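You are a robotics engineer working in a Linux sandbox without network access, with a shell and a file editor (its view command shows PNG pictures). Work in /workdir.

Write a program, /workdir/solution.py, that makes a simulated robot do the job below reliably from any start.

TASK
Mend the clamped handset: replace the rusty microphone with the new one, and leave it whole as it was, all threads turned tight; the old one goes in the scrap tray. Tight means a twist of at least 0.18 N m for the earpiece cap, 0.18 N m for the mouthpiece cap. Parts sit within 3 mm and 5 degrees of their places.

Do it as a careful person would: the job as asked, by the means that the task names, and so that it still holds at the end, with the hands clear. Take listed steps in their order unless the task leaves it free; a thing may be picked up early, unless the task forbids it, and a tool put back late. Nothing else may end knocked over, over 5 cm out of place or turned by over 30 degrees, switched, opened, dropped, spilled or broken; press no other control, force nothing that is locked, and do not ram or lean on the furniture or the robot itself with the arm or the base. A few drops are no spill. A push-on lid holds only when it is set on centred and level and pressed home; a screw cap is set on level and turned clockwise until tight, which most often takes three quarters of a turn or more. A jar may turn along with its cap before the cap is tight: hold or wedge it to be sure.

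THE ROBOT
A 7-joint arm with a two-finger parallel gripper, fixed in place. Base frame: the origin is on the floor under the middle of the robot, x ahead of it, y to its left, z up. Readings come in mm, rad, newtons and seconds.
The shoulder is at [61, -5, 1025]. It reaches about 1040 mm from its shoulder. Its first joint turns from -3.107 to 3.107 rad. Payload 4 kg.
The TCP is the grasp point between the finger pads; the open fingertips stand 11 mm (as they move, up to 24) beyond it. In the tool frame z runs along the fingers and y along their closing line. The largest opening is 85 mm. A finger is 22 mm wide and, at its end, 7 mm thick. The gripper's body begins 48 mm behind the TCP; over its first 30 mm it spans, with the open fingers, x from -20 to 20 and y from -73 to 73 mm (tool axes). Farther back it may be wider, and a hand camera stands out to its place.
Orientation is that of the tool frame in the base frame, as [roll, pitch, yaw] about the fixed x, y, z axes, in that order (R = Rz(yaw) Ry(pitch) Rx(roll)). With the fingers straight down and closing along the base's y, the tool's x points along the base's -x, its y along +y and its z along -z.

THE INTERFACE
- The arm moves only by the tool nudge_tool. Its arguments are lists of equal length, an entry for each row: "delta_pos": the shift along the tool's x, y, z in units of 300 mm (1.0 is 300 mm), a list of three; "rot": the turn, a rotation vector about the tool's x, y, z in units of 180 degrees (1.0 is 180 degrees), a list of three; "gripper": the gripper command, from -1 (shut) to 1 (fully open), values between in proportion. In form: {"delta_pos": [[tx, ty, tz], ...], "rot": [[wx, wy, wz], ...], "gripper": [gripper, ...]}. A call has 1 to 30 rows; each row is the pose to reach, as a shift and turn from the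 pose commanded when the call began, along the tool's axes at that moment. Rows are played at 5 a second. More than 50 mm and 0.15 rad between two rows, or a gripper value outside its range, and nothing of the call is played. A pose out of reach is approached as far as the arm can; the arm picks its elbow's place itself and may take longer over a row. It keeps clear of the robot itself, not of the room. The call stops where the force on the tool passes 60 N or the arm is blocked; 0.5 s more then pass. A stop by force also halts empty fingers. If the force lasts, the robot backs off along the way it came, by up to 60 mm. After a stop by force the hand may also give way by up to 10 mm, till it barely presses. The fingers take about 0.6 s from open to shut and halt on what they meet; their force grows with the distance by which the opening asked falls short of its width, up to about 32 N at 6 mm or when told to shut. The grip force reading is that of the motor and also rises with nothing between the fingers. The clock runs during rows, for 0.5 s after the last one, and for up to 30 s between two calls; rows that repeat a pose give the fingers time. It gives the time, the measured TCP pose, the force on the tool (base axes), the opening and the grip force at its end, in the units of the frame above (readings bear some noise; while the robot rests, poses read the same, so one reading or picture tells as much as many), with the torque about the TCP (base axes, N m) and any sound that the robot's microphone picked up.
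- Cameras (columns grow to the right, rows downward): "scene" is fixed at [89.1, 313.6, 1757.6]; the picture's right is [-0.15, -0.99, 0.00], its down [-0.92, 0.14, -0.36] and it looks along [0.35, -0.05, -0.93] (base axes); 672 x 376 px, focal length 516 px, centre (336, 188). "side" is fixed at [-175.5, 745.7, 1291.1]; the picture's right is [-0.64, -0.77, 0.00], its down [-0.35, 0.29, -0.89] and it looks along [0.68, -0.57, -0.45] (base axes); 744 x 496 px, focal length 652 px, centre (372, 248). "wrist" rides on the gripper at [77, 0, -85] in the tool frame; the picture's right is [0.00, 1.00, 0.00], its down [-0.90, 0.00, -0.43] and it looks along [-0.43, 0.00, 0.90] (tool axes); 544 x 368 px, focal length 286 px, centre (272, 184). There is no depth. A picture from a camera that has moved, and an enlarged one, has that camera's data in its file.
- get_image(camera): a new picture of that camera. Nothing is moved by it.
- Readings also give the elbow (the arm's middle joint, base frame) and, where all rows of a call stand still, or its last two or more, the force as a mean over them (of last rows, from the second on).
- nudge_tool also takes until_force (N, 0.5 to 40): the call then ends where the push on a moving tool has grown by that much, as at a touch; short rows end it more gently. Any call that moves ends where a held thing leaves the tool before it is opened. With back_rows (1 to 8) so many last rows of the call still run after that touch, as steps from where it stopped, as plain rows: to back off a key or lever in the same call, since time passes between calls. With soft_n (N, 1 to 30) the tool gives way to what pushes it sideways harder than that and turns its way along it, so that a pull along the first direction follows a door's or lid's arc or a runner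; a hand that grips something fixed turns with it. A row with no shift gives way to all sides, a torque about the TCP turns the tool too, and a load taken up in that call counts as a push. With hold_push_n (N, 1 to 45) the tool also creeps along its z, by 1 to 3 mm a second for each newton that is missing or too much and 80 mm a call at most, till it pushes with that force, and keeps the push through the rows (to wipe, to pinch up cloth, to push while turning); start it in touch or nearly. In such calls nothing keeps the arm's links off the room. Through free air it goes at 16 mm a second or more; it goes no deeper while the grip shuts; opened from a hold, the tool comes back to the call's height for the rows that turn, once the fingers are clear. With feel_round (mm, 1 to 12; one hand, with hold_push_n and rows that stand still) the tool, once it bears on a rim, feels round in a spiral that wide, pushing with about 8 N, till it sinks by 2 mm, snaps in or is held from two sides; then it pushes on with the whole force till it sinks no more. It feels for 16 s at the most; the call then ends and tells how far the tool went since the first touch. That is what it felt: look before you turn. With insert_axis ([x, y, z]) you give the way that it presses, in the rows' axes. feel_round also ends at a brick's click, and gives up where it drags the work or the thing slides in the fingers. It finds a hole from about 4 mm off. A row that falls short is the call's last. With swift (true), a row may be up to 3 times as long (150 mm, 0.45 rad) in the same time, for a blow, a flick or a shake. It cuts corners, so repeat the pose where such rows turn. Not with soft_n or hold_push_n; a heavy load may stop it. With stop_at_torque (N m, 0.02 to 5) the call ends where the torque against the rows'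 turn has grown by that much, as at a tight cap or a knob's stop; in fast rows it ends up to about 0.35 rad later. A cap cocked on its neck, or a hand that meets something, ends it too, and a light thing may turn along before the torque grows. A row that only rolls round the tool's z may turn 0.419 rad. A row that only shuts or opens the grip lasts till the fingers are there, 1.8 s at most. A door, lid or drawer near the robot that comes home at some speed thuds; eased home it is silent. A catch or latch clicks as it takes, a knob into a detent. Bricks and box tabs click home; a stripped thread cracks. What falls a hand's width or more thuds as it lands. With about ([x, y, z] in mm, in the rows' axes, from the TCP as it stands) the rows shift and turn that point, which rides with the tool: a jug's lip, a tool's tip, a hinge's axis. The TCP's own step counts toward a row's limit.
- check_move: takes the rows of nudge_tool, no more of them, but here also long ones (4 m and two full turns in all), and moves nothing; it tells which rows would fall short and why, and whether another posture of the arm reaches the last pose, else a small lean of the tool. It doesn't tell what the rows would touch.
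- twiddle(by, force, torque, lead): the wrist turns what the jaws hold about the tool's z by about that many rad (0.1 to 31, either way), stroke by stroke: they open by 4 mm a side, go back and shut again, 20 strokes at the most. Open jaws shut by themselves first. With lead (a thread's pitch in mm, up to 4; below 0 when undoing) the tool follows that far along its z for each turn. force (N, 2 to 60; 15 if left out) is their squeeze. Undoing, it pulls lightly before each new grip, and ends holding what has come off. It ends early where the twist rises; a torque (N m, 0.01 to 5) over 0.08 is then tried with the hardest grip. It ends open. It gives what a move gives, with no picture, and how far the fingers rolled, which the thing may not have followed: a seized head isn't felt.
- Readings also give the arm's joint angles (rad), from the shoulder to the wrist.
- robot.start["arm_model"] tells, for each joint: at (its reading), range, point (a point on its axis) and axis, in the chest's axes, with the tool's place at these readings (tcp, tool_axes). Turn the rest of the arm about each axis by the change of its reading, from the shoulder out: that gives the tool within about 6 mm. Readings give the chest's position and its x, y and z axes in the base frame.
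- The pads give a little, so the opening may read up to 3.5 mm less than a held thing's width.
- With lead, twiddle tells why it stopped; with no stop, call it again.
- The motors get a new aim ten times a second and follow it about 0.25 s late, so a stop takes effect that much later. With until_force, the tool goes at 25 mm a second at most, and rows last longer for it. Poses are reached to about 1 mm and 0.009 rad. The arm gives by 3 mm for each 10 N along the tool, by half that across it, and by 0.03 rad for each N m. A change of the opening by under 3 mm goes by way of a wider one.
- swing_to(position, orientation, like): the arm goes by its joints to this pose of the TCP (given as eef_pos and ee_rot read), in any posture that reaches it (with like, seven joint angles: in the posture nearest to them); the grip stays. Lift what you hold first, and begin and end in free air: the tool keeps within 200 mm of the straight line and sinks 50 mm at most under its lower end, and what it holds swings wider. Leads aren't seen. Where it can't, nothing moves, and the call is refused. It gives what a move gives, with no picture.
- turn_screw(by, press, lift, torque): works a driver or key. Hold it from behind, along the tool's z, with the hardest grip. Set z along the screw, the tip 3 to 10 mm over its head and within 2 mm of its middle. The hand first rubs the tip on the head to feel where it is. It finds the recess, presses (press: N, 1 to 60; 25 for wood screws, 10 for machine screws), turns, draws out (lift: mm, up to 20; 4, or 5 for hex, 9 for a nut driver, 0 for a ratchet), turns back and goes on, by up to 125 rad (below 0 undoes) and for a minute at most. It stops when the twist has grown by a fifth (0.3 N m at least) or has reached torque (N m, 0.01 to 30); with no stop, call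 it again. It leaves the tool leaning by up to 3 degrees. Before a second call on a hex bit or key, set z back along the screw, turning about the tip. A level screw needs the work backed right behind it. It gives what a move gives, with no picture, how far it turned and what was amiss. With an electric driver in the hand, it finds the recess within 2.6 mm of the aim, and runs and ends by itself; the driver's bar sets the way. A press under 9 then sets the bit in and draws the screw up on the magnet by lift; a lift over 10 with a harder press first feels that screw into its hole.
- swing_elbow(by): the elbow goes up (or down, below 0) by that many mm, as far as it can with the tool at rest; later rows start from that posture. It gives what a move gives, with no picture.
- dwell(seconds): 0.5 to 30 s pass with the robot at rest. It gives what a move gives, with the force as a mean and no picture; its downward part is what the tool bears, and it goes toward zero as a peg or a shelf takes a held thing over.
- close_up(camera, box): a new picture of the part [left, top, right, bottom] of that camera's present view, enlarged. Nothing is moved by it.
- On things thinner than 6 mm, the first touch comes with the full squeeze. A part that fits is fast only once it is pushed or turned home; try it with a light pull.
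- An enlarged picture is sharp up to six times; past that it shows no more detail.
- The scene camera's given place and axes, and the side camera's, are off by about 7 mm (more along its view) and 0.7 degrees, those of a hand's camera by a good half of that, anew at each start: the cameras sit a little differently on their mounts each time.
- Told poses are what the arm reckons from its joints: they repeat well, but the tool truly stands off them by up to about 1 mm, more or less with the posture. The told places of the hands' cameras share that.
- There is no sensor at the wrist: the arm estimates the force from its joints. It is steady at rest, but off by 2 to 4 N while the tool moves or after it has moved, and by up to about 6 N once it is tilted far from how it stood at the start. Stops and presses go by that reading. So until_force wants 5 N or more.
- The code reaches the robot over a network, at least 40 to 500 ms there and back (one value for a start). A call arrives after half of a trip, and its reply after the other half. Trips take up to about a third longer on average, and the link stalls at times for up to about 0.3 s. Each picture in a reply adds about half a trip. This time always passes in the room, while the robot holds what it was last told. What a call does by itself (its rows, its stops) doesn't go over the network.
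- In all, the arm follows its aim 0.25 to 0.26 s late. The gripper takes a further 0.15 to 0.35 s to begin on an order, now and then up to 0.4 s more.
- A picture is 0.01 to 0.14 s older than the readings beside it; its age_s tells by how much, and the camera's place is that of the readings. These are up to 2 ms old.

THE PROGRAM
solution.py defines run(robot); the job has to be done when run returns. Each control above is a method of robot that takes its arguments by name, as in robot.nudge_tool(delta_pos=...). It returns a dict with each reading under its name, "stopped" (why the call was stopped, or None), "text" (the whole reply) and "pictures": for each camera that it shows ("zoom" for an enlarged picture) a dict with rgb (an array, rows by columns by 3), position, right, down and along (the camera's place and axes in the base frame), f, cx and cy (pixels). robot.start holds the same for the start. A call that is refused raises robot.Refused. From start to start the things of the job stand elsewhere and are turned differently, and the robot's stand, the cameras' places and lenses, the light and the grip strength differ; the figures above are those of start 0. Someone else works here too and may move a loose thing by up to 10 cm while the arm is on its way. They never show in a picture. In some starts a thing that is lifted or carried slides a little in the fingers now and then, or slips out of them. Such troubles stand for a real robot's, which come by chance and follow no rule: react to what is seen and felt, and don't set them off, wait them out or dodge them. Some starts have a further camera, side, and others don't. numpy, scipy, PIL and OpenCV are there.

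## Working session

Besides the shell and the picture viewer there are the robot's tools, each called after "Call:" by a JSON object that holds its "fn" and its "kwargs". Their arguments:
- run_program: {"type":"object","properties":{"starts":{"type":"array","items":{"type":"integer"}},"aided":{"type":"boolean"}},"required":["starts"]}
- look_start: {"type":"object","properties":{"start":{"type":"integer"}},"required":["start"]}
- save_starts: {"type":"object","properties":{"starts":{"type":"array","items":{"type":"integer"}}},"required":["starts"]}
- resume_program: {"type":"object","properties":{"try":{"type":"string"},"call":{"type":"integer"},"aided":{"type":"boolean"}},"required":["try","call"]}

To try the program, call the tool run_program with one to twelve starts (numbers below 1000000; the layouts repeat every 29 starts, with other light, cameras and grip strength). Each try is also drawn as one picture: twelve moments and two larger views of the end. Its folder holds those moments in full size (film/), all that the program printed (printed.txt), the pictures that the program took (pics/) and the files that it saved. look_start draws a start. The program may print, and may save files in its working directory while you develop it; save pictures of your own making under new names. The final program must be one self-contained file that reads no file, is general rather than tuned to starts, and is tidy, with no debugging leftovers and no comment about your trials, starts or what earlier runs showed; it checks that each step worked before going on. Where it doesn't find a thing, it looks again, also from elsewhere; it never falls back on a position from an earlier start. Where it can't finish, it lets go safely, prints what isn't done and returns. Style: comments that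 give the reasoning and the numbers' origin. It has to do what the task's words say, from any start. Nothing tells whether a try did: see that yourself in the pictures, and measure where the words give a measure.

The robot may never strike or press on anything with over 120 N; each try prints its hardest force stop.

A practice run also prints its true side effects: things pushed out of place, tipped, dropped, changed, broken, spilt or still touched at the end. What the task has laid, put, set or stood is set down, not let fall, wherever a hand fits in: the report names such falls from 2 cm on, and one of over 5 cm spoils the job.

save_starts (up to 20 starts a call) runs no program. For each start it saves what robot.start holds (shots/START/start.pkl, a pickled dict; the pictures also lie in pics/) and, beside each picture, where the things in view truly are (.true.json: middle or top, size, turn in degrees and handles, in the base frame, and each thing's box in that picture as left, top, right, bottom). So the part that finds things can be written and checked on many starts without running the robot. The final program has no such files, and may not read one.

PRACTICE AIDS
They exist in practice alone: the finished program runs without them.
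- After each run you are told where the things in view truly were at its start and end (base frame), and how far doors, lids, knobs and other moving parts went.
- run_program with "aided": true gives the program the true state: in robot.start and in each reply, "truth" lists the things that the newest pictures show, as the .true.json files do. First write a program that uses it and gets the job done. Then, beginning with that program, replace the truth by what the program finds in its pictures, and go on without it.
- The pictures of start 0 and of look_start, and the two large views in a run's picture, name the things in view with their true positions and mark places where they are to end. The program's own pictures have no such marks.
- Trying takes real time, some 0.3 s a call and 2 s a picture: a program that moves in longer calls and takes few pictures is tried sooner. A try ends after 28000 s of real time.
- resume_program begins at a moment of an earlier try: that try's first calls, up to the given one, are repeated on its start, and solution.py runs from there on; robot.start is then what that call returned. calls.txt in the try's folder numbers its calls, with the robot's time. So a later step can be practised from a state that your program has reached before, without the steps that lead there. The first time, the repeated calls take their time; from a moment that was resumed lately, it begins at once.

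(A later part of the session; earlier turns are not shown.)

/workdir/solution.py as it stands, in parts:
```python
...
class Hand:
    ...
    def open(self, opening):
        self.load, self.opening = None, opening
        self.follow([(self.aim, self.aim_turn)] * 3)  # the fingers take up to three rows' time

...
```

Call:
{"fn": "run_program", "kwargs": {"starts": [312,313,314,315,316,317,318,319,320,321,322,323]}}

```text
start 312: the program ran to its end; ended at 402 s after 161 calls; force stops 0; side effects: none; picture: runs/040_start312/film.png
truly, at the start (base frame, mm): new microphone middle [492.0, 377.0, 749.0], turned 25.0 degrees; earpiece cap middle [407.0, 343.0, 802.0], turned -45.0 degrees; mouthpiece cap middle [513.0, 237.0, 803.0], turned -45.0 degrees; scrap tray top [317.0, 195.0, 744.0], turned 130.0 degrees; scrap tray middle [317.0, 195.0, 755.0], turned -50.0 degrees; handset leaflet middle [634.0, 492.0, 873.0], turned -35.0 degrees
truly, at the end (base frame, mm): new microphone middle [513.0, 237.0, 802.0], turned 12.0 degrees; earpiece cap middle [407.0, 343.0, 802.0], turned -46.0 degrees; mouthpiece cap middle [513.0, 237.0, 803.0], turned 10.0 degrees; rusty microphone middle [316.0, 195.0, 753.0], turned -45.0 degrees; scrap tray top [317.0, 195.0, 744.0], turned 130.0 degrees; scrap tray middle [317.0, 195.0, 755.0], turned -50.0 degrees; handset leaflet middle [634.0, 492.0, 873.0], turned -35.0 degrees; pocket router middle [272.0, 632.0, 768.0], turned -45.0 degrees; blue plug middle [189.0, 560.0, 744.0], turned -45.0 degrees; television power button middle [655.0, 654.0, 1060.0], slid to -0.0 (shut 0.0, open 2.0); blue lead middle [87.0, 497.0, 742.0]; blue plug middle [150.0, 599.0, 744.0], turned -45.0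 degrees
truly, parts that move: television power button slides from 0 (shut) to 2 (open) mm: -0 at the start, -0 to -0 on the way, -0 at the end
Done: find the parts
Done: take off the mouthpiece cap
Done: put the rusty microphone in the scrap tray
Done: seat the new microphone
Done: screw the mouthpiece cap on tight
Done: make sure that the earpiece cap is tight

start 313: the program ran to its end; ended at 347 s after 165 calls; force stops 0; side effects: none; picture: runs/040_start313/film.png
truly, at the start (base frame, mm): new microphone middle [341.0, 449.0, 749.0], turned 115.0 degrees; earpiece cap middle [477.0, 414.0, 802.0], turned -45.0 degrees; mouthpiece cap middle [583.0, 308.0, 803.0], turned -45.0 degrees; scrap tray top [521.0, 167.0, 744.0], turned -59.0 degrees; scrap tray middle [521.0, 167.0, 755.0], turned 121.0 degrees
truly, at the end (base frame, mm): new microphone middle [583.0, 308.0, 802.0], turned 90.0 degrees; earpiece cap middle [477.0, 414.0, 802.0], turned -48.0 degrees; mouthpiece cap middle [583.0, 308.0, 803.0], turned -4.0 degrees; rusty microphone middle [521.0, 167.0, 753.0], turned -45.0 degrees; scrap tray top [521.0, 167.0, 744.0], turned -59.0 degrees; handset leaflet middle [704.0, 568.0, 873.0], turned -39.0 degrees; scrap tray middle [521.0, 167.0, 755.0], turned 121.0 degrees; pocket router middle [342.0, 703.0, 768.0], turned -45.0 degrees; blue plug middle [260.0, 631.0, 744.0], turned -45.0 degrees; television power button middle [725.0, 725.0, 1060.0], slid to -0.0 (shut 0.0, open 2.0); blue lead middle [158.0, 568.0, 742.0]; blue plug middle [220.0, 670.0, 744.0], turned -45.0 degrees
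truly, parts that move: television power button slides from 0 (shut) to 2 (open) mm: -0 at the start, -0 to -0 on the way, -0 at the end
Done: find the parts
Done: take off the mouthpiece cap
Done: put the rusty microphone in the scrap tray
Done: seat the new microphone
Done: screw the mouthpiece cap on tight
Done: make sure that the earpiece cap is tight

start 314: the program ran to its end; ended at 352 s after 183 calls; force stops 0; side effects: none; picture: runs/040_start314/film.png
truly, at the start (base frame, mm): new microphone middle [627.0, 232.0, 749.0], turned 134.0 degrees; earpiece cap middle [407.0, 414.0, 802.0], turned -45.0 degrees; mouthpiece cap middle [513.0, 308.0, 803.0], turned -45.0 degrees; scrap tray top [326.0, 267.0, 744.0], turned 84.0 degrees; scrap tray middle [326.0, 267.0, 755.0], turned -96.0 degrees; blue lead middle [87.0, 568.0, 742.0]; blue plug middle [189.0, 631.0, 744.0], turned -45.0 degrees
truly, at the end (base frame, mm): new microphone middle [513.0, 308.0, 802.0], turned 145.0 degrees; earpiece cap middle [407.0, 414.0, 802.0], turned -49.0 degrees; mouthpiece cap middle [513.0, 308.0, 803.0], turned 5.0 degrees; rusty microphone middle [324.0, 268.0, 753.0], turned -48.0 degrees; scrap tray top [326.0, 267.0, 744.0], turned 84.0 degrees; handset leaflet middle [587.0, 527.0, 873.0], turned -38.0 degrees; scrap tray middle [326.0, 267.0, 755.0], turned -96.0 degrees; pocket router middle [272.0, 703.0, 768.0], turned -45.0 degrees; blue plug middle [189.0, 631.0, 744.0], turned -45.0 degrees; television power button middle [654.0, 725.0, 1060.0], slid to -0.0 (shut 0.0, open 2.0); blue lead middle [87.0, 568.0, 742.0]; blue plug middle [150.0, 670.0, 744.0], turned -45.0 degrees
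truly, parts that move: television power button slides from 0 (shut) to 2 (open) mm: -0 at the start, -0 to -0 on the way, -0 at the end
Done: find the parts
Done: take off the mouthpiece cap
Done: put the rusty microphone in the scrap tray
Done: seat the new microphone
Done: screw the mouthpiece cap on tight
Done: make sure that the earpiece cap is tight

start 315: the program ran to its end; ended at 345 s after 184 calls; force stops 0; side effects: none; picture: runs/040_start315/film.png
truly, at the start (base frame, mm): new microphone middle [567.0, 513.0, 749.0], turned -28.0 degrees; earpiece cap middle [442.0, 520.0, 802.0], turned -45.0 degrees; mouthpiece cap middle [548.0, 414.0, 803.0], turned -45.0 degrees; scrap tray top [410.0, 326.0, 744.0], turned -84.0 degrees; scrap tray middle [410.0, 326.0, 755.0], turned 96.0 degrees
truly, at the end (base frame, mm): new microphone middle [548.0, 414.0, 802.0], turned -33.0 degrees; earpiece cap middle [442.0, 520.0, 802.0], turned -45.0 degrees; mouthpiece cap middle [548.0, 414.0, 803.0], turned -9.0 degrees; rusty microphone middle [410.0, 326.0, 753.0], turned -45.0 degrees; scrap tray top [410.0, 326.0, 744.0], turned -84.0 degrees; handset leaflet middle [659.0, 646.0, 873.0], turned -41.0 degrees; scrap tray middle [410.0, 326.0, 755.0], turned 96.0 degrees; pocket router middle [307.0, 809.0, 768.0], turned -45.0 degrees; blue plug middle [225.0, 737.0, 744.0], turned -45.0 degrees; television power button middle [690.0, 831.0, 1060.0], slid to -0.0 (shut 0.0, open 2.0); blue lead middle [122.0, 674.0, 742.0]; blue plug middle [185.0, 776.0, 744.0], turned -45.0 degrees
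truly, parts that move: television power button slides from 0 (shut) to 2 (open) mm: -0 at the start, -0 to -0 on the way, -0 at the end
Done: find the parts
Done: take off the mouthpiece cap
Done: put the rusty microphone in the scrap tray
Done: seat the new microphone
Done: screw the mouthpiece cap on tight
Done: make sure that the earpiece cap is tight

start 316: the program ran to its end; ended at 335 s after 150 calls; force stops 0; side effects: none; picture: runs/040_start316/film.png
truly, at the start (base frame, mm): new microphone middle [612.0, 102.0, 749.0], turned 27.0 degrees; earpiece cap middle [477.0, 343.0, 802.0], turned -45.0 degrees; mouthpiece cap middle [583.0, 237.0, 803.0], turned -45.0 degrees; scrap tray top [414.0, 196.0, 744.0], turned 168.0 degrees; scrap tray middle [414.0, 196.0, 755.0], turned -12.0 degrees
truly, at the end (base frame, mm): new microphone middle [584.0, 237.0, 802.0], turned 40.0 degrees; earpiece cap middle [477.0, 343.0, 802.0], turned -50.0 degrees; mouthpiece cap middle [583.0, 237.0, 803.0], turned -62.0 degrees; rusty microphone middle [416.0, 195.0, 753.0], turned -45.0 degrees; scrap tray top [415.0, 196.0, 744.0], turned 168.0 degrees; scrap tray middle [415.0, 196.0, 755.0], turned -12.0 degrees; handset leaflet middle [733.0, 504.0, 873.0], turned -34.0 degrees; pocket router middle [342.0, 632.0, 768.0], turned -45.0 degrees; blue plug middle [260.0, 560.0, 744.0], turned -45.0 degrees; television power button middle [725.0, 654.0, 1060.0], slid to -0.0 (shut 0.0, open 2.0); blue lead middle [158.0, 497.0, 742.0]; blue plug middle [220.0, 599.0, 744.0], turned -45.0 degrees
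truly, parts that move: television power button slides from 0 (shut) to 2 (open) mm: -0 at the start, -0 to -0 on the way, -0 at the end
Done: find the parts
Done: take off the mouthpiece cap
Done: put the rusty microphone in the scrap tray
Done: seat the new microphone
Done: screw the mouthpiece cap on tight
Done: make sure that the earpiece cap is tight

start 317: the program ran to its end; ended at 343 s after 147 calls; force stops 0; side effects: none; picture: runs/040_start317/film.png
truly, at the start (base frame, mm): new microphone middle [387.0, 280.0, 749.0], turned -78.0 degrees; earpiece cap middle [477.0, 414.0, 802.0], turned -45.0 degrees; mouthpiece cap middle [583.0, 308.0, 803.0], turned -45.0 degrees; scrap tray top [304.0, 410.0, 744.0], turned 129.0 degrees; scrap tray middle [304.0, 410.0, 755.0], turned -51.0 degrees
truly, at the end (base frame, mm): new microphone middle [583.0, 308.0, 802.0], turned -87.0 degrees; earpiece cap middle [477.0, 414.0, 802.0], turned -48.0 degrees; mouthpiece cap middle [583.0, 308.0, 803.0], turned 13.0 degrees; rusty microphone middle [304.0, 410.0, 753.0], turned -45.0 degrees; scrap tray top [304.0, 410.0, 744.0], turned 129.0 degrees; scrap tray middle [304.0, 410.0, 755.0], turned -51.0 degrees; handset leaflet middle [759.0, 579.0, 873.0], turned -42.0 degrees; pocket router middle [342.0, 703.0, 768.0], turned -45.0 degrees; blue plug middle [260.0, 631.0, 744.0], turned -45.0 degrees; television power button middle [725.0, 725.0, 1060.0], slid to -0.0 (shut 0.0, open 2.0); blue lead middle [158.0, 568.0, 742.0]; blue plug middle [220.0, 670.0, 744.0], turned -45.0 degrees
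truly, parts that move: television power button slides from 0 (shut) to 2 (open) mm: -0 at the start, -0 to -0 on the way, -0 at the end
Done: find the parts
Done: take off the mouthpiece cap
Done: put the rusty microphone in the scrap tray
Done: seat the new microphone
Done: screw the mouthpiece cap on tight
Done: make sure that the earpiece cap is tight

start 318: the program ran to its end; ended at 372 s after 147 calls; force stops 0; side effects: none; picture: runs/040_start318/film.png
truly, at the start (base frame, mm): new microphone middle [494.0, 249.0, 749.0], turned -35.0 degrees; earpiece cap middle [477.0, 414.0, 802.0], turned -45.0 degrees; mouthpiece cap middle [583.0, 308.0, 803.0], turned -45.0 degrees; scrap tray top [348.0, 466.0, 744.0], turned 166.0 degrees; scrap tray middle [348.0, 466.0, 755.0], turned -14.0 degrees
truly, at the end (base frame, mm): new microphone middle [584.0, 308.0, 802.0], turned -34.0 degrees; earpiece cap middle [477.0, 414.0, 802.0], turned -49.0 degrees; mouthpiece cap middle [583.0, 308.0, 803.0], turned -9.0 degrees; rusty microphone middle [348.0, 467.0, 753.0], turned -45.0 degrees; scrap tray top [348.0, 466.0, 744.0], turned 166.0 degrees; scrap tray middle [348.0, 466.0, 755.0], turned -14.0 degrees; handset leaflet middle [658.0, 563.0, 873.0], turned -49.0 degrees; pocket router middle [342.0, 703.0, 768.0], turned -45.0 degrees; blue plug middle [260.0, 631.0, 744.0], turned -45.0 degrees; television power button middle [725.0, 725.0, 1060.0], slid to -0.0 (shut 0.0, open 2.0); blue lead middle [158.0, 568.0, 742.0]; blue plug middle [220.0, 670.0, 744.0], turned -45.0 degrees
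truly, parts that move: television power button slides from 0 (shut) to 2 (open) mm: -0 at the start, -0 to -0 on the way, -0 at the end
Done: find the parts
Done: take off the mouthpiece cap
Done: put the rusty microphone in the scrap tray
Done: seat the new microphone
Done: screw the mouthpiece cap on tight
Done: make sure that the earpiece cap is tight

start 319: the program ran to its end; ended at 391 s after 145 calls; force stops 0; side effects: none; picture: runs/040_start319/film.png
truly, at the start (base frame, mm): new microphone middle [462.0, 10.0, 749.0], turned 10.0 degrees; earpiece cap middle [407.0, 343.0, 802.0], turned -45.0 degrees; mouthpiece cap middle [513.0, 237.0, 803.0], turned -45.0 degrees; scrap tray top [315.0, 212.0, 744.0], turned 118.0 degrees; scrap tray middle [315.0, 212.0, 755.0], turned -62.0 degrees
truly, at the end (base frame, mm): new microphone middle [513.0, 237.0, 802.0], turned 34.0 degrees; earpiece cap middle [407.0, 343.0, 802.0], turned -49.0 degrees; mouthpiece cap middle [513.0, 237.0, 803.0], turned -3.0 degrees; rusty microphone middle [315.0, 213.0, 753.0], turned -45.0 degrees; scrap tray top [315.0, 212.0, 744.0], turned 118.0 degrees; scrap tray middle [315.0, 212.0, 755.0], turned -62.0 degrees; handset leaflet middle [645.0, 569.0, 873.0], turned -46.0 degrees; pocket router middle [272.0, 632.0, 768.0], turned -45.0 degrees; blue plug middle [189.0, 560.0, 744.0], turned -45.0 degrees; television power button middle [655.0, 654.0, 1060.0], slid to -0.0 (shut 0.0, open 2.0); blue lead middle [87.0, 497.0, 742.0]; blue plug middle [150.0, 599.0, 744.0], turned -45.0 degrees
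truly, parts that move: television power button slides from 0 (shut) to 2 (open) mm: -0 at the start, -0 to -0 on the way, -0 at the end
Done: find the parts
Done: take off the mouthpiece cap
Done: put the rusty microphone in the scrap tray
Done: seat the new microphone
Done: screw the mouthpiece cap on tight
Done: make sure that the earpiece cap is tight

start 320: the program ran to its end; ended at 407 s after 153 calls; force stops 0; side effects: none; picture: runs/040_start320/film.png
truly, at the start (base frame, mm): new microphone middle [325.0, 356.0, 749.0], turned 161.0 degrees; earpiece cap middle [407.0, 484.0, 802.0], turned -45.0 degrees; mouthpiece cap middle [513.0, 378.0, 803.0], turned -45.0 degrees; scrap tray top [231.0, 472.0, 744.0], turned 128.0 degrees
truly, at the end (base frame, mm): new microphone middle [513.0, 379.0, 802.0], turned 153.0 degrees; earpiece cap middle [407.0, 484.0, 802.0], turned -51.0 degrees; mouthpiece cap middle [513.0, 378.0, 803.0], turned 19.0 degrees; rusty microphone middle [232.0, 472.0, 753.0], turned -45.0 degrees; scrap tray top [231.0, 472.0, 744.0], turned 128.0 degrees; scrap tray middle [231.0, 472.0, 755.0], turned -52.0 degrees; handset leaflet middle [677.0, 623.0, 873.0], turned -32.0 degrees; pocket router middle [272.0, 774.0, 768.0], turned -45.0 degrees; blue plug middle [189.0, 701.0, 744.0], turned -45.0 degrees; television power button middle [655.0, 796.0, 1060.0], slid to -0.0 (shut 0.0, open 2.0); blue lead middle [87.0, 639.0, 742.0]; blue plug middle [150.0, 741.0, 744.0], turned -45.0 degrees
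truly, parts that move: television power button slides from 0 (shut) to 2 (open) mm: -0 at the start, -0 to -0 on the way, -0 at the end
Done: find the parts
Done: take off the mouthpiece cap
Done: put the rusty microphone in the scrap tray
Done: seat the new microphone
Done: screw the mouthpiece cap on tight
Done: make sure that the earpiece cap is tight

start 321: the program ran to its end; ended at 370 s after 187 calls; force stops 0; side effects: none; picture: runs/040_start321/film.png
truly, at the start (base frame, mm): new microphone middle [506.0, 419.0, 749.0], turned -170.0 degrees; earpiece cap middle [407.0, 414.0, 802.0], turned -45.0 degrees; mouthpiece cap middle [513.0, 308.0, 803.0], turned -45.0 degrees; scrap tray top [417.0, 196.0, 744.0], turned 111.0 degrees; scrap tray middle [417.0, 196.0, 755.0], turned -69.0 degrees; blue lead middle [87.0, 568.0, 742.0]; blue plug middle [189.0, 631.0, 744.0], turned -45.0 degrees; pocket router middle [272.0, 703.0, 768.0], turned -45.0 degrees; handset leaflet middle [595.0, 539.0, 873.0], turned -42.0 degrees; blue plug middle [150.0, 670.0, 744.0], turned -45.0 degrees
truly, at the end (base frame, mm): new microphone middle [513.0, 307.0, 802.0], turned -171.0 degrees; earpiece cap middle [407.0, 414.0, 802.0], turned -46.0 degrees; mouthpiece cap middle [513.0, 308.0, 803.0], turned -29.0 degrees; rusty microphone middle [417.0, 192.0, 753.0], turned -3.0 degrees; scrap tray top [417.0, 196.0, 744.0], turned 111.0 degrees; handset leaflet middle [595.0, 539.0, 873.0], turned -42.0 degrees; scrap tray middle [417.0, 196.0, 755.0], turned -69.0 degrees; pocket router middle [272.0, 703.0, 768.0], turned -45.0 degrees; blue plug middle [189.0, 631.0, 744.0], turned -45.0 degrees; television power button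 middle [655.0, 725.0, 1060.0], slid to -0.0 (shut 0.0, open 2.0); blue lead middle [87.0, 568.0, 742.0]; blue plug middle [150.0, 670.0, 744.0], turned -45.0 degrees
truly, parts that move: television power button slides from 0 (shut) to 2 (open) mm: -0 at the start, -0 to -0 on the way, -0 at the end
Done: find the parts
Done: take off the mouthpiece cap
The rusty microphone slipped out of the fingers; looking for it
Done: put the rusty microphone in the scrap tray
The new microphone slipped out of the fingers; looking for it
Done: seat the new microphone
Done: screw the mouthpiece cap on tight
Done: make sure that the earpiece cap is tight

start 322: the program ran to its end; ended at 319 s after 144 calls; force stops 0; side effects: none; picture: runs/040_start322/film.png
truly, at the start (base frame, mm): new microphone middle [549.0, 242.0, 749.0], turned 70.0 degrees; earpiece cap middle [407.0, 484.0, 802.0], turned -45.0 degrees; mouthpiece cap middle [513.0, 378.0, 803.0], turned -45.0 degrees; scrap tray top [350.0, 335.0, 744.0], turned 33.0 degrees; scrap tray middle [350.0, 335.0, 755.0], turned -147.0 degrees
truly, at the end (base frame, mm): new microphone middle [512.0, 378.0, 802.0], turned 82.0 degrees; earpiece cap middle [407.0, 484.0, 802.0], turned -53.0 degrees; mouthpiece cap middle [513.0, 378.0, 803.0], turned 3.0 degrees; rusty microphone middle [350.0, 334.0, 753.0], turned -45.0 degrees; scrap tray top [350.0, 335.0, 744.0], turned 33.0 degrees; handset leaflet middle [555.0, 648.0, 873.0], turned -33.0 degrees; scrap tray middle [350.0, 335.0, 755.0], turned -147.0 degrees; pocket router middle [272.0, 774.0, 768.0], turned -45.0 degrees; blue plug middle [189.0, 701.0, 744.0], turned -45.0 degrees; television power button middle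 [655.0, 796.0, 1060.0], slid to -0.0 (shut 0.0, open 2.0); blue lead middle [87.0, 639.0, 742.0]; blue plug middle [150.0, 741.0, 744.0], turned -45.0 degrees
truly, parts that move: television power button slides from 0 (shut) to 2 (open) mm: -0 at the start, -0 to -0 on the way, -0 at the end
Done: find the parts
Done: take off the mouthpiece cap
Done: put the rusty microphone in the scrap tray
Done: seat the new microphone
Done: screw the mouthpiece cap on tight
Done: make sure that the earpiece cap is tight

start 323: the program ran to its end; ended at 349 s after 164 calls; force stops 0; side effects: none; picture: runs/040_start323/film.png
truly, at the start (base frame, mm): new microphone middle [515.0, 336.0, 749.0], turned 129.0 degrees; earpiece cap middle [407.0, 343.0, 802.0], turned -45.0 degrees; mouthpiece cap middle [513.0, 237.0, 803.0], turned -45.0 degrees; scrap tray top [281.0, 262.0, 744.0], turned 162.0 degrees; scrap tray middle [281.0, 262.0, 755.0], turned -18.0 degrees; blue plug middle [189.0, 560.0, 744.0], turned -45.0 degrees; blue lead middle [87.0, 497.0, 742.0]; pocket router middle [272.0, 632.0, 768.0], turned -45.0 degrees; blue plug middle [150.0, 599.0, 744.0], turned -45.0 degrees; handset leaflet middle [597.0, 464.0, 873.0], turned -48.0 degrees; travel speaker middle [197.0, 699.0, 775.0], turned -45.0 degrees; green lead middle [-1.0, 586.0, 742.0]
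truly, at the end (base frame, mm): new microphone middle [513.0, 237.0, 802.0], turned 120.0 degrees; earpiece cap middle [407.0, 343.0, 802.0], turned -47.0 degrees; mouthpiece cap middle [513.0, 237.0, 803.0], turned 11.0 degrees; rusty microphone middle [280.0, 261.0, 753.0], turned -45.0 degrees; scrap tray top [281.0, 262.0, 744.0], turned 162.0 degrees; handset leaflet middle [597.0, 464.0, 873.0], turned -48.0 degrees; scrap tray middle [281.0, 262.0, 755.0], turned -18.0 degrees; pocket router middle [272.0, 632.0, 768.0], turned -45.0 degrees; blue plug middle [189.0, 560.0, 744.0], turned -45.0 degrees; blue lead middle [87.0, 497.0, 742.0]; blue plug middle [150.0, 599.0, 744.0], turned -45.0 degrees
Done: find the parts
Done: take off the mouthpiece cap
Done: put the rusty microphone in the scrap tray
Done: seat the new microphone
Done: screw the mouthpiece cap on tight
Done: make sure that the earpiece cap is tight
```

View /workdir/runs/040_start321/film.png

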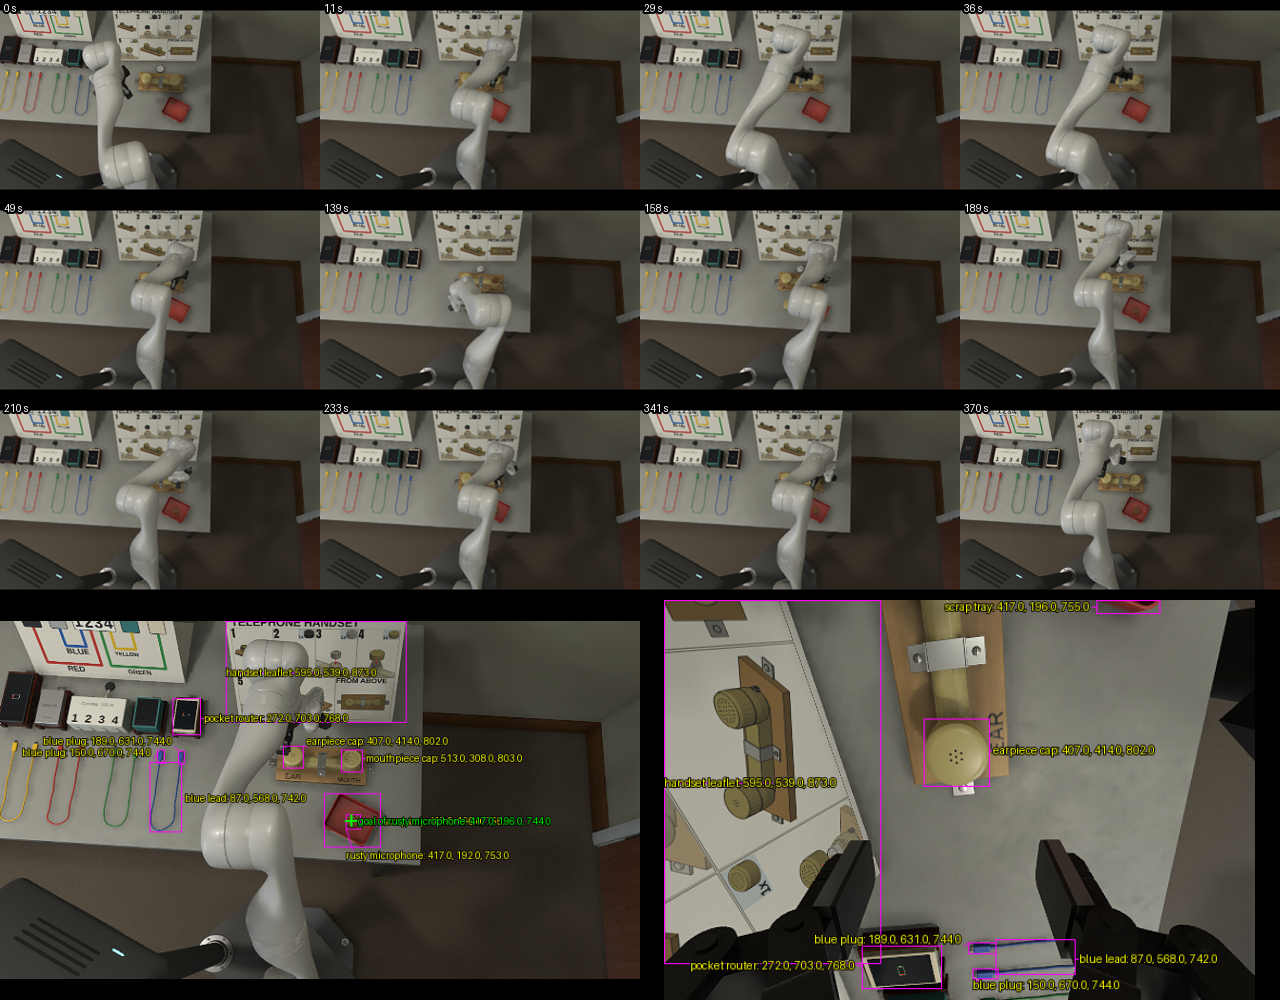

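```bash
cd /workdir; cmp solution.py /tmp/final_v2.py && cmp solution.py runs/040_start323/solution.py && echo "solution.py is the tried file"; awk 'length>100' solution.py | wc -l; grep -n -i -E "truth|debug|harness|pickle|\.json|imwrite|imread" solution.py; for r in runs/039_* runs/040_*; do grep -c twiddle $r/calls.txt; done | sort | uniq -c; grep -l slipped runs/039_*/printed.txt runs/040_*/printed.txt
python3 - <<'EOF'
import glob
from PIL import Image, ImageDraw
runs=sorted(glob.glob('/workdir/runs/039_*')+glob.glob('/workdir/runs/040_*'))
M=Image.new('RGB',(6*272,4*184))
for k,r in enumerate(runs):
    z=sorted(glob.glob(r+'/pics/*_zoom.png'))[-4]
    im=Image.open(z).convert('RGB'); im.thumbnail((272,184)); M.paste(im,(k%6*272,k//6*184)); ImageDraw.Draw(M).text((k%6*272+3,k//6*184+3),r[-3:],fill=(255,0,0))
M.save('/workdir/m.png')
EOF
```

```text
solution.py is the tried file
0
     24 4
runs/040_start321/printed.txt
```

View /workdir/m.png

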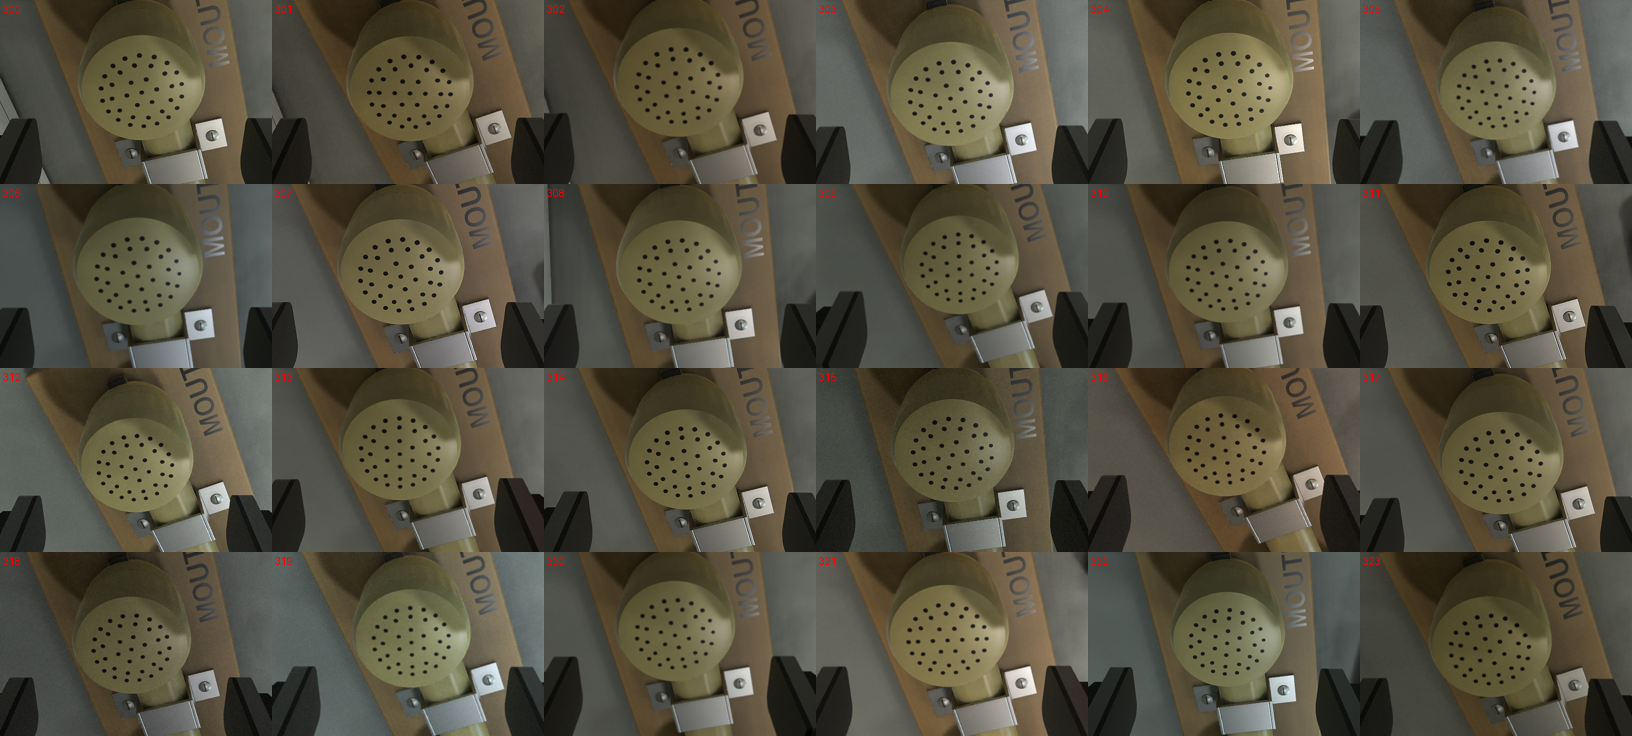

